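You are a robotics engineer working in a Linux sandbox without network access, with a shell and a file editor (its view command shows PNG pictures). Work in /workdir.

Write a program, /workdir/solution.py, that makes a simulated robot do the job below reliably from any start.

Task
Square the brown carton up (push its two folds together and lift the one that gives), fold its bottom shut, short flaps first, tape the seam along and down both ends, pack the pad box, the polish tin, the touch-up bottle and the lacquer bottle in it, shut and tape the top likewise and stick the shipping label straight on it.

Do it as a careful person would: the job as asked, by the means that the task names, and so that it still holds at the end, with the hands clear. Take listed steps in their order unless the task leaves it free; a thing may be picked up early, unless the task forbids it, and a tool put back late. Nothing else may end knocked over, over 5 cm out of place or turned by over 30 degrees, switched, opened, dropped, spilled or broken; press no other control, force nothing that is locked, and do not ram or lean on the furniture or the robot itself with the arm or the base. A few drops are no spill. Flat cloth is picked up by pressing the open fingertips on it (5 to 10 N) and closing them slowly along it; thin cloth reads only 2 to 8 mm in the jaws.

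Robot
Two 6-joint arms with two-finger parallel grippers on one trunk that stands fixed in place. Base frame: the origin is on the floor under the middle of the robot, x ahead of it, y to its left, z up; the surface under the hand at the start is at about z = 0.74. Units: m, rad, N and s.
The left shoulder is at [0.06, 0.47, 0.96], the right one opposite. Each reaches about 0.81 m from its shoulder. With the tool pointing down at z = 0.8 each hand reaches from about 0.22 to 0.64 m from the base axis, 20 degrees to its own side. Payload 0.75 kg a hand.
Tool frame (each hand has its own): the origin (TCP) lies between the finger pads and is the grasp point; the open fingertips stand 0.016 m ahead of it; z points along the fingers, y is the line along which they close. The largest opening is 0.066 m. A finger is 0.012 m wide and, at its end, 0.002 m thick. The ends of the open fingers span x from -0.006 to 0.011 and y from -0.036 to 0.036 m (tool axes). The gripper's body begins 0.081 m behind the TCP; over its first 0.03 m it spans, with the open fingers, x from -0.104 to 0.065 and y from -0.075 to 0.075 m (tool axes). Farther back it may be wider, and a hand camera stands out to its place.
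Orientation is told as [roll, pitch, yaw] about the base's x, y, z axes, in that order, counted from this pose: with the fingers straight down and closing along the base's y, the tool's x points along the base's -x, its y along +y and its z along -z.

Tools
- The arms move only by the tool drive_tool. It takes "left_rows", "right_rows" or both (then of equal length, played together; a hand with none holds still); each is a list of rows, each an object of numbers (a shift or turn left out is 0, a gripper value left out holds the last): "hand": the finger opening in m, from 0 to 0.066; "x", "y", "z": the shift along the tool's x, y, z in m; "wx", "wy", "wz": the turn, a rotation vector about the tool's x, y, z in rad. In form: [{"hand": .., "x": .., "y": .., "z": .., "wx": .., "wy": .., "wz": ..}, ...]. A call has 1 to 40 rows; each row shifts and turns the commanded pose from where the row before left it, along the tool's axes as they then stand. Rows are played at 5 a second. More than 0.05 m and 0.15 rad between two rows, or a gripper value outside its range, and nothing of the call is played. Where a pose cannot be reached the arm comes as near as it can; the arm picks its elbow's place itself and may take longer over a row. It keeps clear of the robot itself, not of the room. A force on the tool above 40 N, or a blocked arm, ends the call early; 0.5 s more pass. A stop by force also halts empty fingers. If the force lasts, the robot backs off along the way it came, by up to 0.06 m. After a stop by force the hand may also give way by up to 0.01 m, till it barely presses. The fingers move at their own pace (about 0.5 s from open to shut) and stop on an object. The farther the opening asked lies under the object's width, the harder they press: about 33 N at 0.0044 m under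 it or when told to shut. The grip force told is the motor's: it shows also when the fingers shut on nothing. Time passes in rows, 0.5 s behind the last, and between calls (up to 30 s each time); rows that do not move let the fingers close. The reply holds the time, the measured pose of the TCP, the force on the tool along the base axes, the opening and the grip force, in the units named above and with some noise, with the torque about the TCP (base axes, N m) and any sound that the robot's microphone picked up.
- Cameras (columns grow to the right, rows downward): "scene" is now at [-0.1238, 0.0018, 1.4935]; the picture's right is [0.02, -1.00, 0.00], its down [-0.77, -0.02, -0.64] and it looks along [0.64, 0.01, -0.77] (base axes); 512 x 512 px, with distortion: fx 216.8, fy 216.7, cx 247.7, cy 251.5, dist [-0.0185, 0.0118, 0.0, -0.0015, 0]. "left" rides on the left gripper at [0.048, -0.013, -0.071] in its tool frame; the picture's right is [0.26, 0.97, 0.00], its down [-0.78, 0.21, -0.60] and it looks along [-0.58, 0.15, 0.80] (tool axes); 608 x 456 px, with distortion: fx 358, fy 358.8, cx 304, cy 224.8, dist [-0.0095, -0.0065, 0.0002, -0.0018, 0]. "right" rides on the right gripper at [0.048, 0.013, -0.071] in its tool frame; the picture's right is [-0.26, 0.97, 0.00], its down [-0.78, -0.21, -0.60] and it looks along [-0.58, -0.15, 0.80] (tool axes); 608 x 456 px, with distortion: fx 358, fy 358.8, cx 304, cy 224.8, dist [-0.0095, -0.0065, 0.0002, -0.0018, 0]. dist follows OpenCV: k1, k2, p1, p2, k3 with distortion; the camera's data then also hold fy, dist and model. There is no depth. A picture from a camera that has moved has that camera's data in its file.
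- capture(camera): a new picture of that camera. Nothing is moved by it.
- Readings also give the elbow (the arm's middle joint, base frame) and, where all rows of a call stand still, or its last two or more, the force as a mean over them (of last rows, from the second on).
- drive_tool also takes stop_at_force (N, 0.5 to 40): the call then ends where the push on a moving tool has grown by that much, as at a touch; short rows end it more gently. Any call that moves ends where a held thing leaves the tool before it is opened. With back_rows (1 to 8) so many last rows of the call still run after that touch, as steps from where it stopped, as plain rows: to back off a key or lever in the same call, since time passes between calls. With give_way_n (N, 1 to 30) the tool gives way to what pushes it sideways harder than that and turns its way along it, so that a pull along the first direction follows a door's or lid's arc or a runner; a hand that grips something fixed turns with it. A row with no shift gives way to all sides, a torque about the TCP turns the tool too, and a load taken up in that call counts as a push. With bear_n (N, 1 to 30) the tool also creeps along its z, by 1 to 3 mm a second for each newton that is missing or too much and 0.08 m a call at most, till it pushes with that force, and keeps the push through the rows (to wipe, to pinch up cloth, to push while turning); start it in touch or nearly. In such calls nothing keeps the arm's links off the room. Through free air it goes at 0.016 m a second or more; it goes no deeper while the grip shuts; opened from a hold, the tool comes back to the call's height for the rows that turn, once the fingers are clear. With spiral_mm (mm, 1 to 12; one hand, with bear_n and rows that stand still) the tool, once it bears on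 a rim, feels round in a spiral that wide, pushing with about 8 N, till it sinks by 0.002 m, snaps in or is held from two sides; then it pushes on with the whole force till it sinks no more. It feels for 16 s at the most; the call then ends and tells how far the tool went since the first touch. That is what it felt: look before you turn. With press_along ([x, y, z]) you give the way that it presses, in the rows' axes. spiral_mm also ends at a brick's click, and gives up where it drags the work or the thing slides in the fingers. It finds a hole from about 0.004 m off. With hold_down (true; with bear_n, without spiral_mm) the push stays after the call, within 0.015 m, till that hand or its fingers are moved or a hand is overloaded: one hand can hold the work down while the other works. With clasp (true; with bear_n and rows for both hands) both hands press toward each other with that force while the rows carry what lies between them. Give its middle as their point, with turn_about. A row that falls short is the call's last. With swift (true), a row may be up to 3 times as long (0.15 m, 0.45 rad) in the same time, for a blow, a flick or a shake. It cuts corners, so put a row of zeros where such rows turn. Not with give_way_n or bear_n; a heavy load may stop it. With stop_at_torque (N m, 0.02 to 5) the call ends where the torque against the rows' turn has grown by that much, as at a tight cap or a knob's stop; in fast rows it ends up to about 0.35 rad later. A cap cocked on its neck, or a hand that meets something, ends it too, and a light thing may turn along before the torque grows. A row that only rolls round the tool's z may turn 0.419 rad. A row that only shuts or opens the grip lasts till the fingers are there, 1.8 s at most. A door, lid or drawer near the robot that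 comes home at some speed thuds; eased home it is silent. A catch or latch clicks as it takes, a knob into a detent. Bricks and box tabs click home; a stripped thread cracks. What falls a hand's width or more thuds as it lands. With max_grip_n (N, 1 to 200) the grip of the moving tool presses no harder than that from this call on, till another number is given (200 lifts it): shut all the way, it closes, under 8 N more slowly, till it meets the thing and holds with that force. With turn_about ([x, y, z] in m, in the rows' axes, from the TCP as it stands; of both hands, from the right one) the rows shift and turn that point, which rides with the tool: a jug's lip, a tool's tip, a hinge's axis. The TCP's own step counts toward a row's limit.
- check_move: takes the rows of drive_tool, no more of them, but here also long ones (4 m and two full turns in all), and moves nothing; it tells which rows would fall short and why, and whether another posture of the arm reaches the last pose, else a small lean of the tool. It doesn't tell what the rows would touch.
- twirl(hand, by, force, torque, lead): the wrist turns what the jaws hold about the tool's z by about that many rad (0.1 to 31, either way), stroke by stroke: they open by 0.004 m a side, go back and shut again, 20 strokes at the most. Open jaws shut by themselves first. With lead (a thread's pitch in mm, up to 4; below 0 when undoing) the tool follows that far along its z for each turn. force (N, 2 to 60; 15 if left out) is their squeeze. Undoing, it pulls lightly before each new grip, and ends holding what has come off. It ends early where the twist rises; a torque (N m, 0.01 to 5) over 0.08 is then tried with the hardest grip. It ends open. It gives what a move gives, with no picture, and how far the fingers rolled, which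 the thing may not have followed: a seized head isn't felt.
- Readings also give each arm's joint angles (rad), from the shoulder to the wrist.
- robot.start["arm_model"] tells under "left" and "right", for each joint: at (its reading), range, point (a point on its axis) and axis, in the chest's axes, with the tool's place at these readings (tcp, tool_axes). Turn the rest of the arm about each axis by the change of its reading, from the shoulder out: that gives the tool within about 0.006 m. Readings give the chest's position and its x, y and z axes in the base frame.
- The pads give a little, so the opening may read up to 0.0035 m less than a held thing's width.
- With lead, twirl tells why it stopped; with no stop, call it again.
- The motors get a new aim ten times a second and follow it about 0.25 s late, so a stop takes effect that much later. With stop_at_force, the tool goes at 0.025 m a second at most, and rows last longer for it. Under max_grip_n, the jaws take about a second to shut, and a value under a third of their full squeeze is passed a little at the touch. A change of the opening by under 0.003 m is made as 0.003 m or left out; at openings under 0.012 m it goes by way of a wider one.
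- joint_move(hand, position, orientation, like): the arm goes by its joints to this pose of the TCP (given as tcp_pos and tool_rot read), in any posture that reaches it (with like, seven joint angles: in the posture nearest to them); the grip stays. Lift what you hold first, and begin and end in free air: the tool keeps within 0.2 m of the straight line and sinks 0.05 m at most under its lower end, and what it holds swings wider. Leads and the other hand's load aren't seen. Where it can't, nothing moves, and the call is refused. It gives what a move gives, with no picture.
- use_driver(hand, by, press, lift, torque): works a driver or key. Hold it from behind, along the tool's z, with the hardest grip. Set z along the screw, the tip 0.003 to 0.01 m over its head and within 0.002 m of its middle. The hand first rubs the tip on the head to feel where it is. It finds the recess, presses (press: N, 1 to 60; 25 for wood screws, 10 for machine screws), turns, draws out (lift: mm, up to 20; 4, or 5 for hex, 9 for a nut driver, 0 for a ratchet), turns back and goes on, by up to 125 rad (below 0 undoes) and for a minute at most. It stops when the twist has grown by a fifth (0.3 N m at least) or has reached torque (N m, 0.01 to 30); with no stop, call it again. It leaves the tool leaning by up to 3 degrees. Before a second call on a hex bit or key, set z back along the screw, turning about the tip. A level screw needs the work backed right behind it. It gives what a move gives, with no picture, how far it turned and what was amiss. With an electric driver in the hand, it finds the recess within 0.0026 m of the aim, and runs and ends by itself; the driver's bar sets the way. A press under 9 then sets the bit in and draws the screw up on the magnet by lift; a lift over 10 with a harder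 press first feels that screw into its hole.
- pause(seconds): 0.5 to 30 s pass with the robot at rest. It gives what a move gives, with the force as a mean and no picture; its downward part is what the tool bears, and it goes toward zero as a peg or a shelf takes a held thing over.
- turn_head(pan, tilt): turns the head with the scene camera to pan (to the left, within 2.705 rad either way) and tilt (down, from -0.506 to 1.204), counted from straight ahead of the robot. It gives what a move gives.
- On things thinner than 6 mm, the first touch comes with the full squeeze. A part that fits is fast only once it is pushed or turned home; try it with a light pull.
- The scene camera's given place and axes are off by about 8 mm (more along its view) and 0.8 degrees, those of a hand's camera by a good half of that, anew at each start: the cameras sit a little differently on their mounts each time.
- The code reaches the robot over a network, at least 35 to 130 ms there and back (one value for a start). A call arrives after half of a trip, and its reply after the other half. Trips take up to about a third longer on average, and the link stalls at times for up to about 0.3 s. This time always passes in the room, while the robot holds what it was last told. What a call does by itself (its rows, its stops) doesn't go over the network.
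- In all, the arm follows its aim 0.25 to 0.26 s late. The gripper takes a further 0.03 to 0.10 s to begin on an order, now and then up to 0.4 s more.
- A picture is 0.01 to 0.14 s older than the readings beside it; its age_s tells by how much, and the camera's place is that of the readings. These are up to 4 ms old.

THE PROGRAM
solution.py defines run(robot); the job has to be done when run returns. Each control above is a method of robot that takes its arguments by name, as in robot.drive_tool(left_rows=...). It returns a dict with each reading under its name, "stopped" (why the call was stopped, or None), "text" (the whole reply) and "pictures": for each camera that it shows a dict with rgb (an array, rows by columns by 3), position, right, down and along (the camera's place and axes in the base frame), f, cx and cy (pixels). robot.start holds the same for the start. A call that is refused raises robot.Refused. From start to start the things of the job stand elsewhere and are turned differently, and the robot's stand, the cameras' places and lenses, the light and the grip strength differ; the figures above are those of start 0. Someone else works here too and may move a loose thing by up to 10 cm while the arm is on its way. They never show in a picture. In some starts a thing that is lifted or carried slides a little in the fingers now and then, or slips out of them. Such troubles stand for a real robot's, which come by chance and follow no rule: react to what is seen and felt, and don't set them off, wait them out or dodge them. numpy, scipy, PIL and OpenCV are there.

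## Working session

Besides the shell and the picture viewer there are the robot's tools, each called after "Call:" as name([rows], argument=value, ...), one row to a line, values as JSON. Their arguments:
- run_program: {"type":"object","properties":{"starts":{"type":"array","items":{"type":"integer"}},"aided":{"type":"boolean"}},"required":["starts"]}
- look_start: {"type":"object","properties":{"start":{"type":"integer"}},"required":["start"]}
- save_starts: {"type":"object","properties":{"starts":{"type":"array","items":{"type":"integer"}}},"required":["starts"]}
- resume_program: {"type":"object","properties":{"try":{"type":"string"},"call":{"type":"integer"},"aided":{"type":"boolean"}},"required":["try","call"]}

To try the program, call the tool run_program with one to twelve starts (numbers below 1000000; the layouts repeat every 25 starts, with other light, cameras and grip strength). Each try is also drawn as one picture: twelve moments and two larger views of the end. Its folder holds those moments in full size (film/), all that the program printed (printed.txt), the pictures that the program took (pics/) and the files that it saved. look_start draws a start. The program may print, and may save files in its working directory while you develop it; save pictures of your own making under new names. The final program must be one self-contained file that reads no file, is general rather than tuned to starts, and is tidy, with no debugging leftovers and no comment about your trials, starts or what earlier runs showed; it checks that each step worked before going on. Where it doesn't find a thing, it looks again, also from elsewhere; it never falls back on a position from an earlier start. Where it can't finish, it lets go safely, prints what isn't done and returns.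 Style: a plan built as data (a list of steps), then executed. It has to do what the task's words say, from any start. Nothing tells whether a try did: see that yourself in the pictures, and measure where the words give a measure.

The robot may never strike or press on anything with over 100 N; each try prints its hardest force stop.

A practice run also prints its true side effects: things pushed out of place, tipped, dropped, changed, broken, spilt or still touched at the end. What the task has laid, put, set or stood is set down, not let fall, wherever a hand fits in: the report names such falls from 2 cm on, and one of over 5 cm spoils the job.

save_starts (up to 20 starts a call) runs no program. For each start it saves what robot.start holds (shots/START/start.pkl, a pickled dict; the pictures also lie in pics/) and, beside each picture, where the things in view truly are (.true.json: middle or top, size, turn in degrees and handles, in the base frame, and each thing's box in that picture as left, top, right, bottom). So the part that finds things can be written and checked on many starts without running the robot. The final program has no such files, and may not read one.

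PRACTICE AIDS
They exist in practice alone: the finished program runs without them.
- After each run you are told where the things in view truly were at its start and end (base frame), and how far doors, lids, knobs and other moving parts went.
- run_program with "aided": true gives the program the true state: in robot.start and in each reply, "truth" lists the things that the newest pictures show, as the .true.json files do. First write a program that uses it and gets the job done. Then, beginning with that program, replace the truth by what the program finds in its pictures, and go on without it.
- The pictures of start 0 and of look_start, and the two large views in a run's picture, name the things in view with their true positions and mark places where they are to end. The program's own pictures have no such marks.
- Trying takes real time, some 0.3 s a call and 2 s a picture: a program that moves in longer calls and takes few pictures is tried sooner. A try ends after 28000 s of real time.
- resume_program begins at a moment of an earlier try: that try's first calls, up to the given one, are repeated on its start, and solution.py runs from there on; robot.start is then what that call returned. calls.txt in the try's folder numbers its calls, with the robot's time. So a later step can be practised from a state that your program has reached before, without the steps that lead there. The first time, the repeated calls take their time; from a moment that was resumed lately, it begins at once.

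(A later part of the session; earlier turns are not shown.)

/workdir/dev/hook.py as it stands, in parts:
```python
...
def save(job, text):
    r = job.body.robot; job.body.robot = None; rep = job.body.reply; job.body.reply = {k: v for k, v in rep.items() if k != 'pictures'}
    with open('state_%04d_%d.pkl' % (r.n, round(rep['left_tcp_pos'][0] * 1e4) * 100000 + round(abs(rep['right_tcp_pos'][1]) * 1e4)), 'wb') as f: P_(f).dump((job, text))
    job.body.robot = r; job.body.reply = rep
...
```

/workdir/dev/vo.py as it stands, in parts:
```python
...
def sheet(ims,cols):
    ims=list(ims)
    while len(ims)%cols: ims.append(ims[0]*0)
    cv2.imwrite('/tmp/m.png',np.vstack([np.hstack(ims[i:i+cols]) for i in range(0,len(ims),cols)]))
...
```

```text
truly, at the end (base frame, m): brown carton middle [0.436, -0.071, 0.792], turned -94.0 degrees; shipping label middle [0.386, -0.071, 0.845], turned 177.0 degrees; red tape gun middle [0.416, 0.386, 0.769], turned 2.0 degrees; brown carton right top flap middle [0.359, -0.135, 0.839], turned to 90.3 degrees (shut 90.0, open 0.0); brown carton right wall middle [0.357, -0.17, 0.792], turned to 87.8 degrees (shut 90.0, open 0.0); brown carton back top flap middle [0.328, -0.069, 0.843], turned to 90.3 degrees (shut 90.0, open 0.0); brown carton front top flap middle [0.4, -0.068, 0.843], turned to 90.3 degrees (shut 90.0, open 0.0); brown carton back wall middle [0.292, -0.067, 0.792], turned to 92.2 degrees (shut 90.0, open 0.0)
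truly, parts that move: brown carton left bottom flap turns from 90 (shut) to 0 (open) degrees: 0 at the start, 0 to 148.8 on the way, 89.7 at the end; brown carton back bottom flap turns from 90 (shut) to 0 (open) degrees: 0 at the start, -53.6 to 90.4 on the way, 90 at the end; brown carton left wall turns from 90 (shut) to 0 (open) degrees: 2 at the start, 2 to 135 on the way, 87.8 at the end; brown carton front bottom flap turns from 90 (shut) to 0 (open) degrees: 0 at the start, -51.5 to 90.3 on the way, 90 at the end; brown carton back wall turns from 90 (shut) to 0 (open) degrees: 178 at the start, 45 to 178 on the way, 92.2 at the end; brown carton left top flap turns from 90 (shut) to 0 (open) degrees: 0 at the start, 0 to 148.5 on the way, 90 at the end; brown carton front top flap turns from 90 (shut) to 0 (open) degrees: 0 at the start, -82.4 to 90.4 on the way, 90.3 at the end; brown carton back top flap turns from 90 (shut) to 0 (open) degrees: 0 at the start, -84.6 to 90.3 on the way, 90.3 at the end
Trying to set the goods aside: stopped in row 8 (right hand): the held thing left the tool; the commanded pose is now the measured one.
The carton is packed, taped and labelled.

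start 134: the program ran to its end; ended at 1684 s after 885 calls; force stops 0; side effects: none; picture: runs/102_start134/film.png
truly, at the start (base frame, m): brown carton middle [0.363, 0.045, 0.742], turned -90.0 degrees; pad box middle [0.415, -0.254, 0.754], turned -169.0 degrees; brown carton inside top [0.318, 0.045, 0.813], turned -90.0 degrees; polish tin middle [0.618, -0.268, 0.753], turned -21.0 degrees; touch-up bottle middle [0.598, -0.117, 0.777], turned -132.0 degrees; lacquer bottle middle [0.521, -0.298, 0.777], turned 28.0 degrees; shipping label middle [0.576, 0.14, 0.815], turned -90.0 degrees; brown carton left wall middle [0.363, 0.075, 0.748], turned to 2.0 degrees (shut 90.0, open 0.0); brown carton back bottom flap middle [0.277, -0.095, 0.751], turned to 0.0 degrees (shut 90.0, open 0.0); brown carton back wall middle [0.363, -0.095, 0.751], turned to 178.0 degrees (shut 90.0, open 0.0); brown carton left bottom flap middle [0.281, 0.075, 0.748], turned to 0.0 degrees (shut 90.0, open 0.0); brown carton front bottom flap middle [0.277, 0.045, 0.742], turned to 0.0 degrees (shut 90.0, open 0.0); brown carton left top flap middle [0.445, 0.075, 0.748], turned to 0.0 degrees (shut 90.0, open 0.0); brown carton front top flap middle [0.449, 0.045, 0.742], turned to 0.0 degrees (shut 90.0, open 0.0); brown carton back top flap middle [0.449, -0.095, 0.751], turned to 0.0 degrees (shut 90.0, open 0.0); red tape gun middle [0.407, 0.284, 0.769], turned 2.0 degrees
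truly, at the end (base frame, m): brown carton middle [0.435, -0.116, 0.792], turned -92.0 degrees; shipping label middle [0.385, -0.119, 0.845], turned 179.0 degrees; brown carton right top flap middle [0.36, -0.183, 0.839], turned to 90.0 degrees (shut 90.0, open 0.0); brown carton right wall middle [0.36, -0.219, 0.792], turned to 87.7 degrees (shut 90.0, open 0.0); red tape gun middle [0.408, 0.284, 0.769], turned 2.0 degrees; brown carton back top flap middle [0.327, -0.119, 0.843], turned to 90.3 degrees (shut 90.0, open 0.0); brown carton front top flap middle [0.399, -0.115, 0.843], turned to 90.3 degrees (shut 90.0, open 0.0); brown carton back wall middle [0.291, -0.118, 0.792], turned to 92.3 degrees (shut 90.0, open 0.0); brown carton left top flap middle [0.366, -0.051, 0.839], turned to 90.0 degrees (shut 90.0, open 0.0)
truly, parts that move: brown carton left wall turns from 90 (shut) to 0 (open) degrees: 2 at the start, 2 to 134.9 on the way, 87.7 at the end; brown carton back bottom flap turns from 90 (shut) to 0 (open) degrees: 0 at the start, -51.2 to 90.4 on the way, 90 at the end; brown carton back wall turns from 90 (shut) to 0 (open) degrees: 178 at the start, 45.1 to 178 on the way, 92.3 at the end; brown carton left bottom flap turns from 90 (shut) to 0 (open) degrees: 0 at the start, 0 to 148.3 on the way, 89.7 at the end; brown carton front bottom flap turns from 90 (shut) to 0 (open) degrees: 0 at the start, -48.5 to 90.3 on the way, 90 at the end; brown carton left top flap turns from 90 (shut) to 0 (open) degrees: 0 at the start, 0 to 148.4 on the way, 90 at the end; brown carton front top flap turns from 90 (shut) to 0 (open) degrees: 0 at the start, -76.5 to 90.4 on the way, 90.3 at the end; brown carton back top flap turns from 90 (shut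) to 0 (open) degrees: 0 at the start, -84.8 to 90.3 on the way, 90.3 at the end
The carton is packed, taped and labelled.

start 135: the program ran to its end; ended at 1905 s after 913 calls; force stops 0; side effects: none; picture: runs/102_start135/film.png
truly, at the start (base frame, m): pad box middle [0.396, -0.124, 0.754], turned 180.0 degrees; brown carton inside top [0.318, 0.145, 0.813], turned -90.0 degrees; polish tin middle [0.572, 0.136, 0.753], turned -1.0 degrees; touch-up bottle middle [0.575, -0.301, 0.777], turned 51.0 degrees; lacquer bottle middle [0.537, -0.132, 0.777], turned -23.0 degrees; shipping label middle [0.576, 0.24, 0.815], turned -90.0 degrees; brown carton back wall middle [0.363, 0.005, 0.751], turned to 178.0 degrees (shut 90.0, open 0.0); brown carton back bottom flap middle [0.277, 0.005, 0.751], turned to 0.0 degrees (shut 90.0, open 0.0); brown carton back top flap middle [0.449, 0.005, 0.751], turned to 0.0 degrees (shut 90.0, open 0.0); brown carton left bottom flap middle [0.28, 0.175, 0.748], turned to 0.0 degrees (shut 90.0, open 0.0); brown carton front bottom flap middle [0.277, 0.145, 0.742], turned to 0.0 degrees (shut 90.0, open 0.0); brown carton left wall middle [0.363, 0.175, 0.748], turned to 2.0 degrees (shut 90.0, open 0.0); brown carton front top flap middle [0.449, 0.145, 0.742], turned to 0.0 degrees (shut 90.0, open 0.0); brown carton left top flap middle [0.445, 0.175, 0.748], turned to 0.0 degrees (shut 90.0, open 0.0); red tape gun middle [0.406, 0.384, 0.769], turned 2.0 degrees
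truly, at the end (base frame, m): brown carton middle [0.434, -0.073, 0.792], turned -92.0 degrees; shipping label middle [0.382, -0.076, 0.845], turned 178.0 degrees; red tape gun middle [0.41, 0.384, 0.769], turned 1.0 degrees; brown carton right top flap middle [0.359, -0.14, 0.839], turned to 90.0 degrees (shut 90.0, open 0.0); brown carton right wall middle [0.359, -0.176, 0.792], turned to 87.7 degrees (shut 90.0, open 0.0); brown carton back top flap middle [0.326, -0.076, 0.843], turned to 90.3 degrees (shut 90.0, open 0.0); brown carton front top flap middle [0.398, -0.072, 0.843], turned to 90.3 degrees (shut 90.0, open 0.0); brown carton back wall middle [0.29, -0.075, 0.792], turned to 92.3 degrees (shut 90.0, open 0.0)
truly, parts that move: brown carton back wall turns from 90 (shut) to 0 (open) degrees: 178 at the start, 45 to 178 on the way, 92.3 at the end; brown carton back bottom flap turns from 90 (shut) to 0 (open) degrees: 0 at the start, -59 to 90.4 on the way, 90 at the end; brown carton back top flap turns from 90 (shut) to 0 (open) degrees: 0 at the start, -83.9 to 90.3 on the way, 90.3 at the end; brown carton left bottom flap turns from 90 (shut) to 0 (open) degrees: 0 at the start, 0 to 149 on the way, 89.7 at the end; brown carton front bottom flap turns from 90 (shut) to 0 (open) degrees: 0 at the start, -51.9 to 90.3 on the way, 90 at the end; brown carton left wall turns from 90 (shut) to 0 (open) degrees: 2 at the start, 2 to 135 on the way, 87.7 at the end; brown carton front top flap turns from 90 (shut) to 0 (open) degrees: 0 at the start, -90.6 to 90.4 on the way, 90.3 at the end; brown carton left top flap turns from 90 (shut) to 0 (open) degrees: 0 at the start, 0 to 148.4 on the way, 90 at the end
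Trying to set the goods aside: the fingers missed the pad box.
The carton is packed, taped and labelled.
```

```bash
cd /workdir; ls runs/102_start129 runs/102_start129/film; ls runs/102_start129/pics | grep png | tail -150 | tr '\n' ' '; echo; sed -n 1,5p runs/102_start129/calls.txt; cat dev/caps.py
```

```text
runs/102_start129:
calls.txt
film
film.png
pics
printed.txt
solution.py

runs/102_start129/film:
00_0s.png
01_170s.png
02_581s.png
03_777s.png
04_1010s.png
05_1172s.png
06_1365s.png
07_1714s.png
08_1859s.png
09_1919s.png
10_2127s.png
11_2219s.png
543_left.png 546_scene.png 547_left.png 548_right.png 553_scene.png 554_left.png 555_right.png 558_scene.png 559_left.png 560_right.png 564_scene.png 565_left.png 566_right.png 571_scene.png 572_left.png 573_right.png 576_scene.png 577_left.png 578_right.png 582_scene.png 583_left.png 584_right.png 587_scene.png 588_left.png 589_right.png 600_scene.png 601_left.png 602_right.png 605_right.png 608_right.png 611_scene.png 612_left.png 613_right.png 617_right.png 626_scene.png 635_right.png 638_right.png 641_right.png 644_scene.png 645_left.png 646_right.png 651_right.png 661_scene.png 672_right.png 675_right.png 678_right.png 681_scene.png 682_left.png 683_right.png 687_right.png 699_scene.png 708_right.png 713_left.png 716_left.png 719_left.png 722_left.png 725_right.png 728_right.png 732_right.png 735_right.png 738_scene.png 741_left.png 742_right.png 745_scene.png 748_left.png 749_right.png 752_right.png 755_right.png 758_scene.png 761_left.png 762_right.png 766_right.png 769_right.png 772_right.png 776_left.png 779_left.png 782_left.png 785_left.png 788_scene.png 791_left.png 792_right.png 795_right.png 798_right.png 801_scene.png 804_left.png 805_right.png 808_right.png 811_right.png 814_scene.png 817_left.png 818_right.png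 821_right.png 824_right.png 827_right.png 830_right.png 835_right.png 840_left.png 843_left.png 846_left.png 849_left.png 854_right.png 857_right.png 860_right.png 863_right.png 867_scene.png 870_left.png 871_right.png 874_scene.png 877_left.png 878_right.png 881_left.png 884_left.png 888_right.png 891_right.png 894_scene.png 897_left.png 898_right.png 901_left.png 904_left.png 907_right.png 910_right.png 913_right.png 917_left.png 920_left.png 923_left.png 926_left.png 929_right.png 932_right.png 935_right.png 938_right.png 941_scene.png 945_left.png 946_right.png 949_scene.png 952_left.png 953_right.png 956_right.png 959_right.png 962_scene.png 965_left.png 966_right.png 969_right.png 972_right.png 977_right.png 981_left.png 984_left.png 987_left.png 991_left.png 994_right.png 997_right.png 
1 0.8 s joint_move
2 1.6 s joint_move
3 4.0 s drive_tool
4 5.2 s turn_head
5 6.4 s pause
# helpers: load saved job states and pictures of dev runs
import glob,pickle,time,sys
for f in sorted(glob.glob('/workdir/src/*.py')): exec(compile(open(f).read(),f,'exec'))
np.set_printoptions(suppress=True,linewidth=200,precision=4)
class U_(pickle.Unpickler):
    def persistent_load(s,n): return globals()[n]
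    def find_class(s,m,n): return globals()[n] if n in globals() and not m.startswith(('numpy','scipy')) else super().find_class(m,n)
def job_of(d,k=-1): return U_(open(sorted(glob.glob(d+'/state_*.pkl'))[k],'rb')).load()[0]
def view_of(job,d,n):
    c=pickle.load(open(d+'/cap%03d.pkl'%n,'rb')); job.body.reply=c['rep']; v=View(job.eyes,c['cam'],c['pic']); v.cap=c; return v
```

View /workdir/runs/102_start126/film.png

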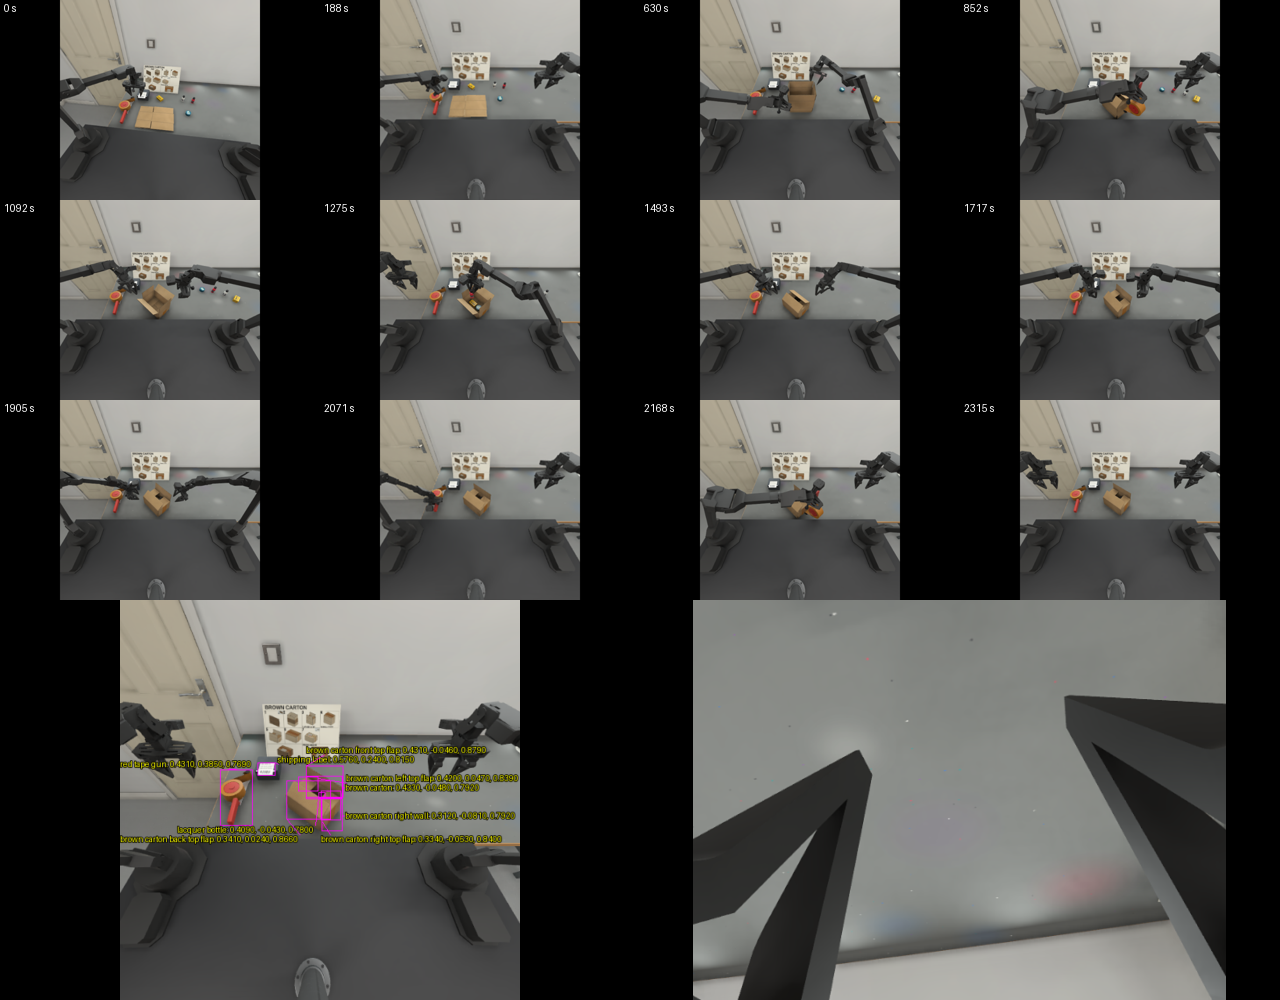

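```bash
cd /workdir && awk '$2>1490 && $2<1720' runs/102_start126/calls.txt | cut -c1-70 | awk '{printf "%s|", $0} END{print ""}' | sed 's/drive_tool/d/g; s/capture/CAP/g; s/ s / /g'; cat > dev/sheet.py <<'EOF'
# sheet.py RUN START cols scale n... : the program's pictures by call number -> /tmp/m.png
import sys,os
from PIL import Image,ImageDraw
d='/workdir/runs/%s_start%s/pics/'%tuple(sys.argv[1:3]); cols=int(sys.argv[3]); sc=float(sys.argv[4])
P={int(f.split('_')[0]):f for f in os.listdir(d) if f.endswith('png')}
ns=[n for a in sys.argv[5:] for n in (range(int(a.split('-')[0]),int(a.split('-')[1])+1) if '-' in a else [int(a)]) if n in P]
W,H=int(608*sc),int(456*sc); sheet=Image.new('RGB',(cols*W,H*((len(ns)+cols-1)//cols)))
for i,n in enumerate(ns):
    im=Image.open(d+P[n]).convert('RGB')
    if 'scene' in P[n]: im=im.crop((140,150,372,324))
    im=im.resize((W,H),Image.LANCZOS); ImageDraw.Draw(im).text((3,3),P[n],fill=(0,255,255)); sheet.paste(im,(i%cols*W,i//cols*H))
sheet.save('/tmp/m.png'); print(ns)
EOF
python dev/sheet.py 102 129 3 0.75 699 708 766 769 772 830; cp /tmp/m.png /tmp/m2.png
```

```text
762 1491.5 d|763 1492.8 pause|764 1492.9 CAP|765 1493.1 CAP|766 1493.2 CAP|767 1495.9 d|768 1498.9 d|769 1500.2 pause|770 1500.3 CAP|771 1504.8 d|772 1506.0 pause|773 1506.1 CAP|774 1511.4 d|775 1512.6 pause|776 1512.7 CAP|777 1514.0 d|778 1515.1 d|779 1516.1 d|780 1517.2 d|781 1518.6 d|782 1521.4 d|783 1523.0 pause|784 1527.7 d|785 1529.3 pause|786 1530.8 d|787 1531.8 d|788 1533.0 pause|789 1533.2 CAP|790 1538.9 d|791 1543.8 d|792 1545.0 pause|793 1545.1 CAP|794 1545.3 CAP|795 1546.6 d|796 1547.7 d|797 1548.7 d|798 1549.7 d|799 1553.6 d|800 1557.0 d|801 1558.3 d|802 1559.5 d|803 1561.5 d|804 1562.8 d|805 1564.4 d|806 1565.7 pause|807 1565.8 CAP|808 1569.6 d|809 1570.4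 d|810 1571.4 d|811 1572.3 d|812 1574.7 d|813 1575.6 d|814 1579.8 d|815 1581.8 d|816 1583.1 pause|817 1583.2 CAP|818 1584.1 d|819 1586.4 d|820 1590.6 d|821 1592.6 d|822 1593.9 pause|823 1594.0 CAP|824 1594.9 d|825 1597.0 d|826 1601.2 d|827 1603.3 d|828 1604.6 pause|829 1604.7 CAP|830 1605.6 d|831 1607.7 d|832 1611.9 d|833 1617.0 d|834 1620.0 d|835 1620.8 d|836 1626.3 d|837 1628.3 d|838 1629.6 pause|839 1629.7 CAP|840 1630.8 d|841 1632.9 d|842 1638.3 d|843 1639.7 d|844 1641.2 d|845 1642.8 d|846 1643.8 d|847 1648.5 d|848 1649.3 joint_move|849 1655.6 d|850 1657.2 d|851 1658.6 d|852 1662.9 d|853 1664.5 d|854 1666.3 d|855 1669.2 d|856 1670.4 pause|857 1670.6 CAP|858 1670.7 CAP|859 1670.9 CAP|860 1675.7 d|861 1676.9 pause|862 1677.0 CAP|863 1677.2 CAP|864 1677.4 CAP|865 1689.6 d|866 1690.9 d|867 1692.1 pause|868 1692.2 CAP|869 1697.6 d|870 1698.8 pause|871 1699.0 CAP|872 1703.1 d|873 1704.3 pause|874 1704.5 CAP|875 1704.6 CAP|876 1704.8 CAP|877 1711.6 d|878 1715.1 d|879 1716.4 pause|880 1716.5 CAP|881 1716.7 CAP|882 1716.8 CAP|
[699, 708, 766, 769, 772, 830]
```

View /tmp/m2.png

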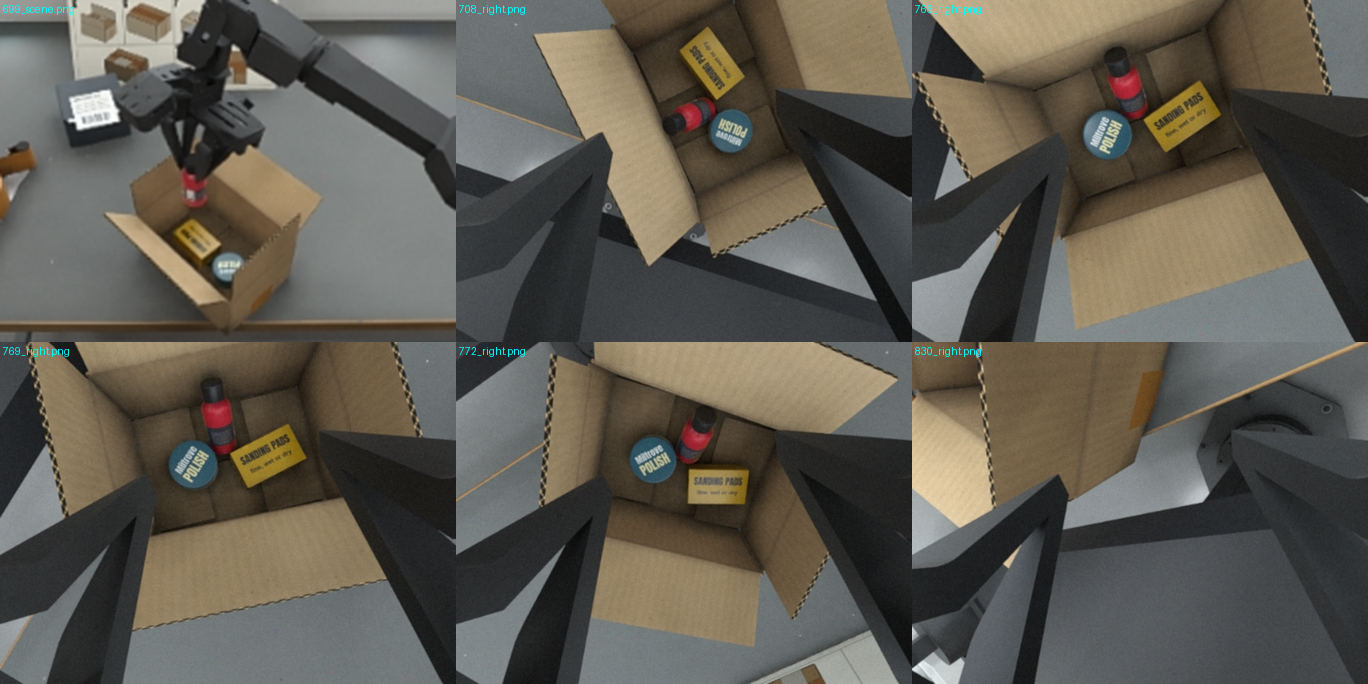

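```bash
cd /workdir && python dev/sheet.py 102 126 4 0.62 764-766 793 794 807 817 823 829 839 857-859 862-864; cat src/c_see.py
```

```text
[793, 794, 817]
# ---------------------------------------------------------------- pictures

def ramp(values, low, high):
    return np.clip((values - low) / (high - low), 0, 1)


def camera_frame(picture):
    u, _, v = np.linalg.svd(np.c_[picture['right'], picture['down'], picture['along']])
    return Frame(vec(*picture['position']), u @ v)


def nudged(frame, change):
    """A frame turned by the first three numbers and shifted by the last three, in its own axes."""
    return frame * Frame(change[3:], turn(change[:3]))


HUES = {'card': (33, 7, 0.33), 'amber': (30, 10, 0.55), 'red': (359, 12, 0.55), 'yellow': (46, 6, 0.62),
        'teal': (196, 10, 0.42)}                    # hue, its tolerance, saturation


class View:
    """One picture, with the camera's true place and the parts of it that the robot hides."""

    def __init__(self, eyes, camera, picture):
        body = eyes.body
        self.camera = camera
        self.focus, self.centre = vec(picture['f'], picture['fy']), vec(picture['cx'], picture['cy'])
        self.distortion = vec(*picture['dist'])
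        self.given = camera_frame(picture)
        self.joints = {side: arm.read_joints(body.reply) for side, arm in body.arms.items()}
        self.openings = {side: body.opening(side) for side in SIDES}
        if camera in SIDES:
            self.mount = eyes.mounts[camera]
            self.joints[camera] = AS_DRAWN[camera].joints_near(self.given * self.mount.inverse, self.joints[camera])
        self.read_colours(picture['rgb'])
        self.align(eyes.errors)

    def posture_with(self, side, errors):
        return Linkage(side, errors[6:]).posture(self.joints[side])

    def frame_with(self, errors):
        """The camera's place, given its mount's six errors and, on a hand, the arm's nine."""
        if self.camera not in SIDES:
            return nudged(self.given, errors)
        return nudged(self.posture_with(self.camera, errors).tool * self.mount, errors[:6])

    def align(self, errors):
        self.frame = self.frame_with(errors[self.camera])
        self.maps = {}
        columns, rows = np.meshgrid(*(np.arange(1.5, count, 4) for count in self.size))
        pixels = np.c_[columns.ravel(), rows.ravel()]
        deck = FIXTURES[1]
        hidden = (np.abs(deck.frame.local(self.on_level(pixels, DECK))) <= deck.half + 0.002)[:, :2].all(1)
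        rays = self.rays(pixels)
        for side in SIDES:
            on_hand = hand_balls(self.openings[side])
            balls = arm_balls(self.posture_with(side, errors[side]), on_hand)
            if side == self.camera:
                balls = np.delete(balls, slice(8, len(on_hand)), axis=0)
            middles = self.frame.local(balls[:, :3])
            touch = np.sqrt(np.maximum((middles ** 2).sum(1) - (1.1 * balls[:, 3]) ** 2, 1e-6))
            hidden |= (rays @ middles.T > touch).any(1)
        self.hidden = cv2.resize(hidden.reshape(rows.shape).astype(np.uint8), self.size) > 0

    def project(self, points, frame=None):
        local = (frame or self.frame).local(points)
        flat = np.clip(local[..., :2] / np.maximum(local[..., 2:], 1e-3), -30, 30)
        x, y = flat[..., 0], flat[..., 1]
        k1, k2, p1, p2, _ = self.distortion
        r = np.minimum(x * x + y * y, 2.5)
        gain = 1 + k1 * r + k2 * r * r
        return np.stack([x * gain + 2 * p1 * x * y + p2 * (r + 2 * x * x),
                         y * gain + 2 * p2 * x * y + p1 * (r + 2 * y * y)], -1) * self.focus + self.centre

    def rays(self, pixels):
        """Unit vectors in the camera's axes."""
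        lens = np.c_[np.r_[np.diag(self.focus), [(0, 0)]], np.r_[self.centre, 1]]
        flat = cv2.undistortPoints(np.reshape(pixels, (-1, 1, 2)).astype(float), lens, self.distortion)[:, 0]
        rays = np.c_[flat, np.ones(len(flat))]
        return rays / np.linalg.norm(rays, axis=1, keepdims=True)

    def on_level(self, pixels, z):
        rays = self.rays(pixels) @ self.frame.R.T
        return self.frame.p + rays * (z - self.frame.p[2]) / np.minimum(rays[:, 2:], -1e-3)

    def scale(self, point):
        """Pixels to a metre at a point."""
        return self.focus[0] / max(self.frame.local(point)[2], 0.1)

    def read_colours(self, rgb):
        """Takes out the colour cast, going by the many grey things in view."""
        rgb = cv2.GaussianBlur(rgb.astype(np.float32), (0, 0), 0.6)
        self.glare = ramp(rgb[..., :2].min(2), 235, 253)
        some = rgb[::4, ::4].reshape(-1, 3)
        grey = some[(some.min(1) > 0.76 * some.max(1)) & (some.min(1) > 25) & (some.max(1) < 245)]
        rgb /= np.median(grey / grey.mean(1, keepdims=True), axis=0).astype(np.float32)
        self.hue, saturation, self.value = cv2.split(cv2.cvtColor(rgb, cv2.COLOR_RGB2HSV))
        self.saturation = saturation * self.value / (self.value + 10)
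        self.size = self.hue.shape[::-1]

    def likeness(self, colour):
        """For each pixel, how like that colour it is; not a number where the robot is in the way."""
        if colour not in self.maps:
            if colour in HUES:
                hue, tolerance, saturation = HUES[colour]
                like = ramp(self.saturation, 0.15 * saturation, saturation)
                like *= ramp(-np.abs(wrap(self.hue - hue)), -2 * tolerance, -tolerance)
                if colour == 'yellow':      # it is bright enough to be washed out
                    like = np.maximum(like, self.glare)
            elif colour == 'dark':
                like = -np.log(self.value * (1 + 2 * ramp(self.saturation, 0.15, 0.65)) + 15)
            else:
                like = 1.5 * np.log(self.value * (1 - self.saturation) + 60)
                if colour == 'paper':
                    like = cv2.morphologyEx(like, cv2.MORPH_CLOSE, np.ones((5, 5) if self.camera in SIDES else (3, 3)))
            self.maps[colour] = np.where(self.hidden, np.nan, like).astype(np.float32)
        return self.maps[colour]

    def sample(self, colours, pixels):
        """Each row of `pixels` read in the likeness of its own colour."""
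        values = np.empty(pixels.shape[:2], np.float32)
        for colour in set(colours):
            rows = colours == colour
            values[rows] = cv2.remap(self.likeness(colour), pixels[rows].astype(np.float32), None, cv2.INTER_LINEAR,
                                     borderValue=math.nan)
        return values


def frames_of(views):
    return [view.frame for view in views]


# A shape is a list of convex parts. The nearer ones cover the farther, and flat ones lie on top of all others.
Part = namedtuple('Part', 'colour corners is_flat', defaults=(False,))
Fit = namedtuple('Fit', 'values support seen doubt')


def cuboid(colour, xs, ys, zs):
    return Part(colour, np.array(list(itertools.product(xs, ys, zs)), float), len(zs) == 1)


def drum(colour, rings, x=0.0, y=0.0):
    """An upright round part, by the heights and radii of its rings."""
    corners = [(x + r * cos(a), y + r * sin(a), z) for z, r in rings for a in range(0, 360, 15)]
    return Part(colour, np.array(corners), len(rings) == 1)


def placed(frame, shape):
    return [part._replace(corners=frame.place(part.corners)) for part in shape]


def corners_of(shape):
    return np.concatenate([part.corners for part in shape])


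class Outline:
    """Points on the edges that a shape shows to a camera, each of them between two of its corners."""

    def __init__(self, view, shape, frame, spacing):
        corners = corners_of(shape)
        pixels, depths = view.project(corners, frame), frame.local(corners)[:, 2]
        hulls, samples, starts = [], [np.zeros((0, 6))], np.cumsum([0] + [len(part.corners) for part in shape])
        order = sorted(range(len(shape)), key=lambda n: (shape[n].is_flat, -norm(shape[n].corners.mean(0) - frame.p)))
        for layer, number in enumerate(order):
            own = np.arange(starts[number], starts[number + 1])
            first = own[cv2.convexHull(pixels[own].astype(np.float32), returnPoints=False)[:, 0]]
            second = np.roll(first, -1)
            runs = pixels[second] - pixels[first]
            lengths = np.linalg.norm(runs, axis=1) + 1e-6
            if depths[own].min() > 0.015:
                normals, ends = runs[:, ::-1] * (1, -1) / lengths[:, None], np.cumsum(lengths)
                marks = np.arange(spacing / 2, ends[-1], spacing)
                edge = np.searchsorted(ends, marks)
                samples.append(np.c_[first[edge], second[edge], 1 - (ends[edge] - marks) / lengths[edge],
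                                     normals[edge], np.full(len(edge), layer)])
                hulls.append((layer, normals, (normals * pixels[first]).sum(1)))
        samples, colours = np.concatenate(samples), np.array([shape[number].colour for number in order] + [''])
        self.ends, self.shares = samples[:, :2].astype(int), samples[:, 2:3]
        self.normals, layers = samples[:, 3:5], samples[:, 5].astype(int)
        self.colours = colours[layers]
        outside, beside = view.project(self.points(corners), frame) + self.normals, np.full(len(layers), -1)
        for layer, normals, reaches in hulls:
            beside[(outside @ normals.T < reaches).all(1)] = layer
        near_picture = (np.abs(outside - view.centre) < view.size).all(1)
        self.keep((beside < layers) & (colours[beside] != self.colours) & near_picture)

    def keep(self, chosen):
        self.ends, self.shares = self.ends[chosen], self.shares[chosen]
        self.normals, self.colours = self.normals[chosen], self.colours[chosen]

    def points(self, corners):
        return corners[self.ends[:, 0]] * (1 - self.shares) + corners[self.ends[:, 1]] * self.shares

    def match(self, view, pixels, radius):
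        """Seeks an edge across each point, keeps the points that have one and returns how many were in sight."""
        steps = np.arange(-math.ceil(radius) - 3, math.ceil(radius) + 3.1, 0.5)
        profiles = view.sample(self.colours, pixels[:, None] + steps[:, None] * self.normals[:, None])
        taps = np.arange(-2.5, 2.6, 0.5)
        taps *= np.exp(-taps ** 2 / 2)
        falls = np.lib.stride_tricks.sliding_window_view(profiles, len(taps), axis=1) @ (-2 * taps / np.abs(taps).sum())
        steps, middle = steps[5:-5], falls[:, 1:-1]
        in_sight = np.isfinite(falls[:, len(steps) // 2])
        peaks = (middle >= falls[:, :-2]) & (middle > falls[:, 2:]) & (middle > 0.12)
        merits = np.where(peaks, np.minimum(middle, 0.6) * (1 - 0.5 * np.abs(steps[1:-1]) / (radius + 1)), 0)
        best, rows = merits.argmax(1) + 1, np.arange(len(falls))
        before, at, after = (falls[rows, best + i] for i in (-1, 0, 1))
        found = in_sight & (merits.max(1, initial=0) > 0)
        offsets = steps[best] + 0.25 * (after - before) / np.maximum(2 * at - before - after, 1e-6)
        self.targets = ((pixels * self.normals).sum(1) + offsets)[found]
        self.keep(found)
        return in_sight.sum()

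    def errors(self, view, corners, frame):
        return (view.project(self.points(corners), frame) * self.normals).sum(1) - self.targets


def fit(views, model, guess, spread, radii, start=None):
    """The numbers for which `model`, giving a shape and the cameras' places, agrees best with the views.

    They are taken to lie about `spread` from `guess`; edges are sought within each of the `radii` in turn.
    """
    guess, spread = vec(*guess), vec(*spread)
    values = guess if start is None else start
    for radius in radii:
        shape, frames = model(values)
        corners, matches, seen = corners_of(shape), [], 0
        for number, (view, frame) in enumerate(zip(views, frames)):
            outline = Outline(view, shape, frame, 5 if view.camera in SIDES else 2.5)
            reach = max(radius * view.scale(corners.mean(0)), 2)
            seen += outline.match(view, view.project(outline.points(corners), frame), reach)
            matches.append((number, outline, max(reach / 5, 0.7)))

        def misfit(trial):
            trial_shape, trial_frames = model(trial)
            trial_corners = corners_of(trial_shape)
            errors = np.concatenate([outline.errors(views[number], trial_corners, trial_frames[number]) / tolerance
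                                     for number, outline, tolerance in matches])
            return np.r_[np.sign(errors) * np.sqrt(np.log1p(errors ** 2)), 2 * (trial - guess) / spread]

        result = least_squares(misfit, values, x_scale=spread, max_nfev=6, ftol=1e-3)
        values = result.x
    agreeing = (np.abs(result.fun[:-len(guess)]) < 1.3).sum()
    return Fit(values, agreeing / max(seen, 1), seen, 2 * np.sqrt(np.diag(np.linalg.inv(result.jac.T @ result.jac))))


def seek(views, shape, around, radius, step, turns=(0,)):
    """The place near `around`, turned by one of `turns`, where a shape's outline stands out best; with its score."""
    marks = np.arange(-(radius // step), radius // step + 1) * step
    shifts = np.array([(x, y, 0) for x in marks for y in marks])
    size = np.ptp(corners_of(shape), axis=0).max()
    best = -math.inf, around
    for angle in turns:
        frame = around.moved(ZERO, angle)
        parts, total, seen, wanted = placed(frame, shape), np.zeros(len(shifts)), 0, 1
        for view in views:
            scale = view.scale(frame.p)
            outline = Outline(view, parts, view.frame, max(size * scale / 20, 1.5))
            pixels = view.project(outline.points(corners_of(parts))[:, None] + shifts)
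            across = outline.normals[:, None] * max(0.8 * step * scale, 1.2)
            contrast = view.sample(outline.colours, pixels - across) - view.sample(outline.colours, pixels + across)
            total += np.nansum(np.tanh(contrast / 0.25), axis=0)
            seen, wanted = seen + np.isfinite(contrast).sum(0), max(wanted, len(contrast))
        scores = total / (0.5 * wanted + 0.75 * seen)
        if scores.max() > best[0]:
            best = scores.max(), frame.moved(shifts[scores.argmax()])
    return best


def blobs(view, colour, size, z):
    """Where, on a level, the view shows patches of this colour and size; the plainest first."""
    like = view.likeness(colour)
    like = np.where(np.isnan(like), np.nanmedian(like), like)
    width = 0.3 * size * view.scale(view.on_level(view.centre, z)[0])
    patches = cv2.GaussianBlur(like, (0, 0), width) - cv2.GaussianBlur(like, (0, 0), 2.5 * width)
    rows, columns = np.nonzero((patches == cv2.dilate(patches, np.ones((5, 5)))) & (patches > 0.02))
    order = np.argsort(-patches[rows, columns])
    return view.on_level(np.c_[columns, rows][order], z) if len(order) else np.zeros((0, 3))


class Eyes:
    """The three cameras, and where to hold the hands so that theirs see a thing."""

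    def __init__(self, body):
        self.body = body
        self.errors = {'scene': np.zeros(6), 'left': np.zeros(15), 'right': np.zeros(15)}
        self.mounts = {side: arm.read_tool(body.reply).inverse * camera_frame(body.reply['pictures'][side])
                       for side, arm in body.arms.items()}

    def snap(self, camera):
        if not self.body.at_rest:
            self.body.wait(0.6)
        return View(self, camera, self.body.robot.capture(camera=camera)['pictures'][camera])

    def calibrate(self, views, shape, frame):
        """Finds the errors of the joints and the cameras' mounts from views of a known shape near `frame`."""
        def errors_in(values):
            return {'scene': values[3:9], 'left': values[9:24], 'right': values[24:]}

        def model(values):
            errors = errors_in(values)
            return (placed(frame * level(*values[:2], 0, values[2]), shape),
                    [view.frame_with(errors[view.camera]) for view in views])

        values = np.r_[ZERO, self.errors['scene'], self.errors['left'], self.errors['right']]
        on_hand = [0.008] * 3 + [0.005] * 3 + [0.03, 0.01, 0.02, 0.08, 0.08, 0.08] + [0.008, 0.008, 0.004]
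        spread = [0.015, 0.015, 3] + [0.012] * 3 + [0.008] * 3 + on_hand * 2
        for radii in ((0.09, 0.06, 0.045, 0.03), (0.045, 0.03, 0.015, 0.007), (0.015, 0.007, 0.003, 0.002)):
            result = fit(views, model, values * 0, spread, radii, start=values)
            values = result.values
            for view in views:
                view.align(errors_in(values))
        self.errors = errors_in(values)
        for side, arm in self.body.arms.items():
            arm.errors = self.errors[side][6:]
        return frame * level(*values[:2], 0, values[2]), result.support

    def stance(self, side, target, direction, distance):
        """Joint angles from which the camera sees `target` past the fingertips, with a chance roll; or None."""
        body, mount = self.body, self.mounts[side]
        sight = Frame(mount.p, axes_from(mount.R[:, 2] + 0.4 * UP, mount.R[:, 0]))
        eye = Frame(target - unit(direction) * distance, axes_from(direction, body.random.normal(size=3)))
        track, least = body.arms[side].best_track([eye * sight.inverse])
        if least < 0.12:
            return None
        q, = track
        is_easy = q[2] > 0.8 and abs(q[3]) < 1.7 and abs(q[4]) > 0.2
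        return q if is_easy and body.room(side, q, WIDE).min() > 0.035 else None

    def go(self, stances):
        arms = self.body.arms
        self.body.travel({side: [Way(*arms[side].posture(q).tool, WIDE if arms[side].load is EMPTY else None)]
                          for side, q in stances.items()})

    def near_stance(self, side, target, direction, distance):
        """A stance that looks about that way, and is not far to go to."""
        arm, found = self.body.arms[side], []
        for spread in np.linspace(0.01, 0.5, 1200):
            q = self.stance(side, target, unit(direction) + self.body.random.normal(0, spread, 3),
                            distance * (1 + self.body.random.uniform(0, 1.5 * spread)))
            if q is not None:
                found.append((np.abs(q - arm.q).max() + abs(q[5]) + 8 * spread, q))
            if len(found) == 12:
                break
        require(found, f'the {side} camera cannot be brought to bear')
        return min(found, key=lambda option: option[0])[1]

    def peer(self, side, target, direction, distance):
        self.go({side: self.near_stance(side, target, direction, distance)})
        return self.snap(side)

    def circle(self, side, target, count):
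        """Pictures of one place from postures that differ as much as they can."""
        random = self.body.random
        directions = (heading(random.uniform(0, 360)) * random.uniform(0, 1) - UP for _ in range(2500))
        stances = (self.stance(side, target, direction, random.uniform(0.26, 0.38)) for direction in directions)
        options = [q for q in stances if q is not None and q[4] > 0 and abs(q[5]) < 2.4]
        require(len(options) > count, f'the {side} camera cannot be brought to bear')
        options, chosen = np.array(options), [self.body.arms[side].q]
        for _ in range(count):
            apart = np.linalg.norm((options[:, None] - chosen) * (2, 2, 2, 1, 1.5, 0.6), axis=2).min(1)
            chosen.append(options[apart.argmax()])
        views, q, chosen = [], chosen[0], chosen[1:]
        while chosen:
            q = chosen.pop(int(np.abs(np.array(chosen) - q).max(1).argmin()))
            self.go({side: q})
            views.append(self.snap(side))
        return views
```

View /tmp/m.png

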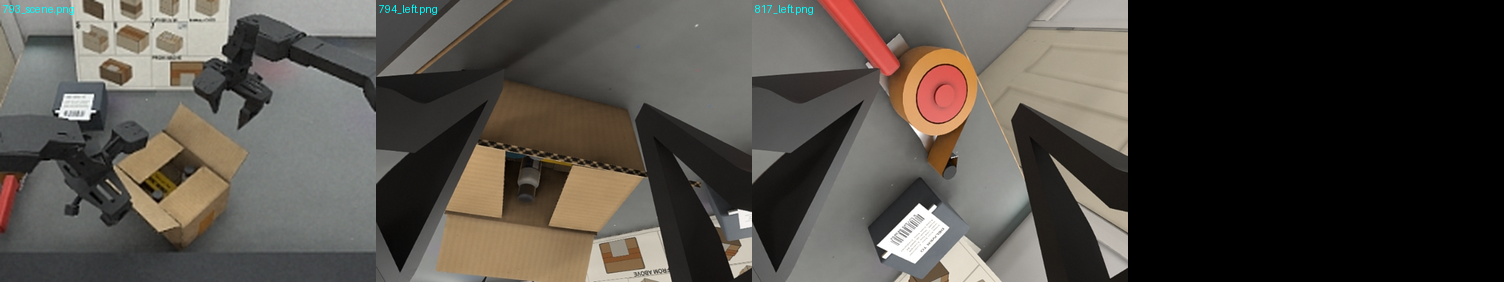

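```bash
cd /workdir && ls runs/102_start126/pics | grep png | sed 's/.png//' | sort -n | awk -F_ '$1>800 && $1<1010' | tr '\n' ' '; grep -c capture runs/102_start126/calls.txt; ls runs/102_start126/pics | grep -c png; cat runs/102_start126/pics/817_left.json | head -c 600
```

```text
808_scene 809_left 810_right 814_left 817_left 820_left 833_left 837_scene 838_left 851_left 861_left 867_left 873_left 884_left 902_scene 903_left 904_right 907_scene 908_left 909_right 913_left 916_left 919_scene 920_left 921_right 925_scene 926_left 927_right 931_left 934_left 937_left 947_left 952_scene 953_left 966_left 972_left 978_left 987_left 993_left 999_left 1006_left 292
295
{"position": [0.3053, 0.3252, 1.0194], "right": [0.4172, 0.7429, 0.5236], "down": [0.644, -0.6481, 0.4064], "along": [0.6412, 0.1677, -0.7488], "f": 358.0, "cx": 304.0, "cy": 224.8, "fy": 358.8, "dist": [-0.0095, -0.0065, 0.0002, -0.0018, 0], "model": "radial", "age_s": 0.055}
```

```bash
cd /workdir && python dev/sheet.py 102 126 4 0.62 808-810 833 837 838 851 861 867 873 884 902-904 908 909
```

```text
[808, 809, 810, 833, 837, 838, 851, 861, 867, 873, 884, 902, 903, 904, 908, 909]
```

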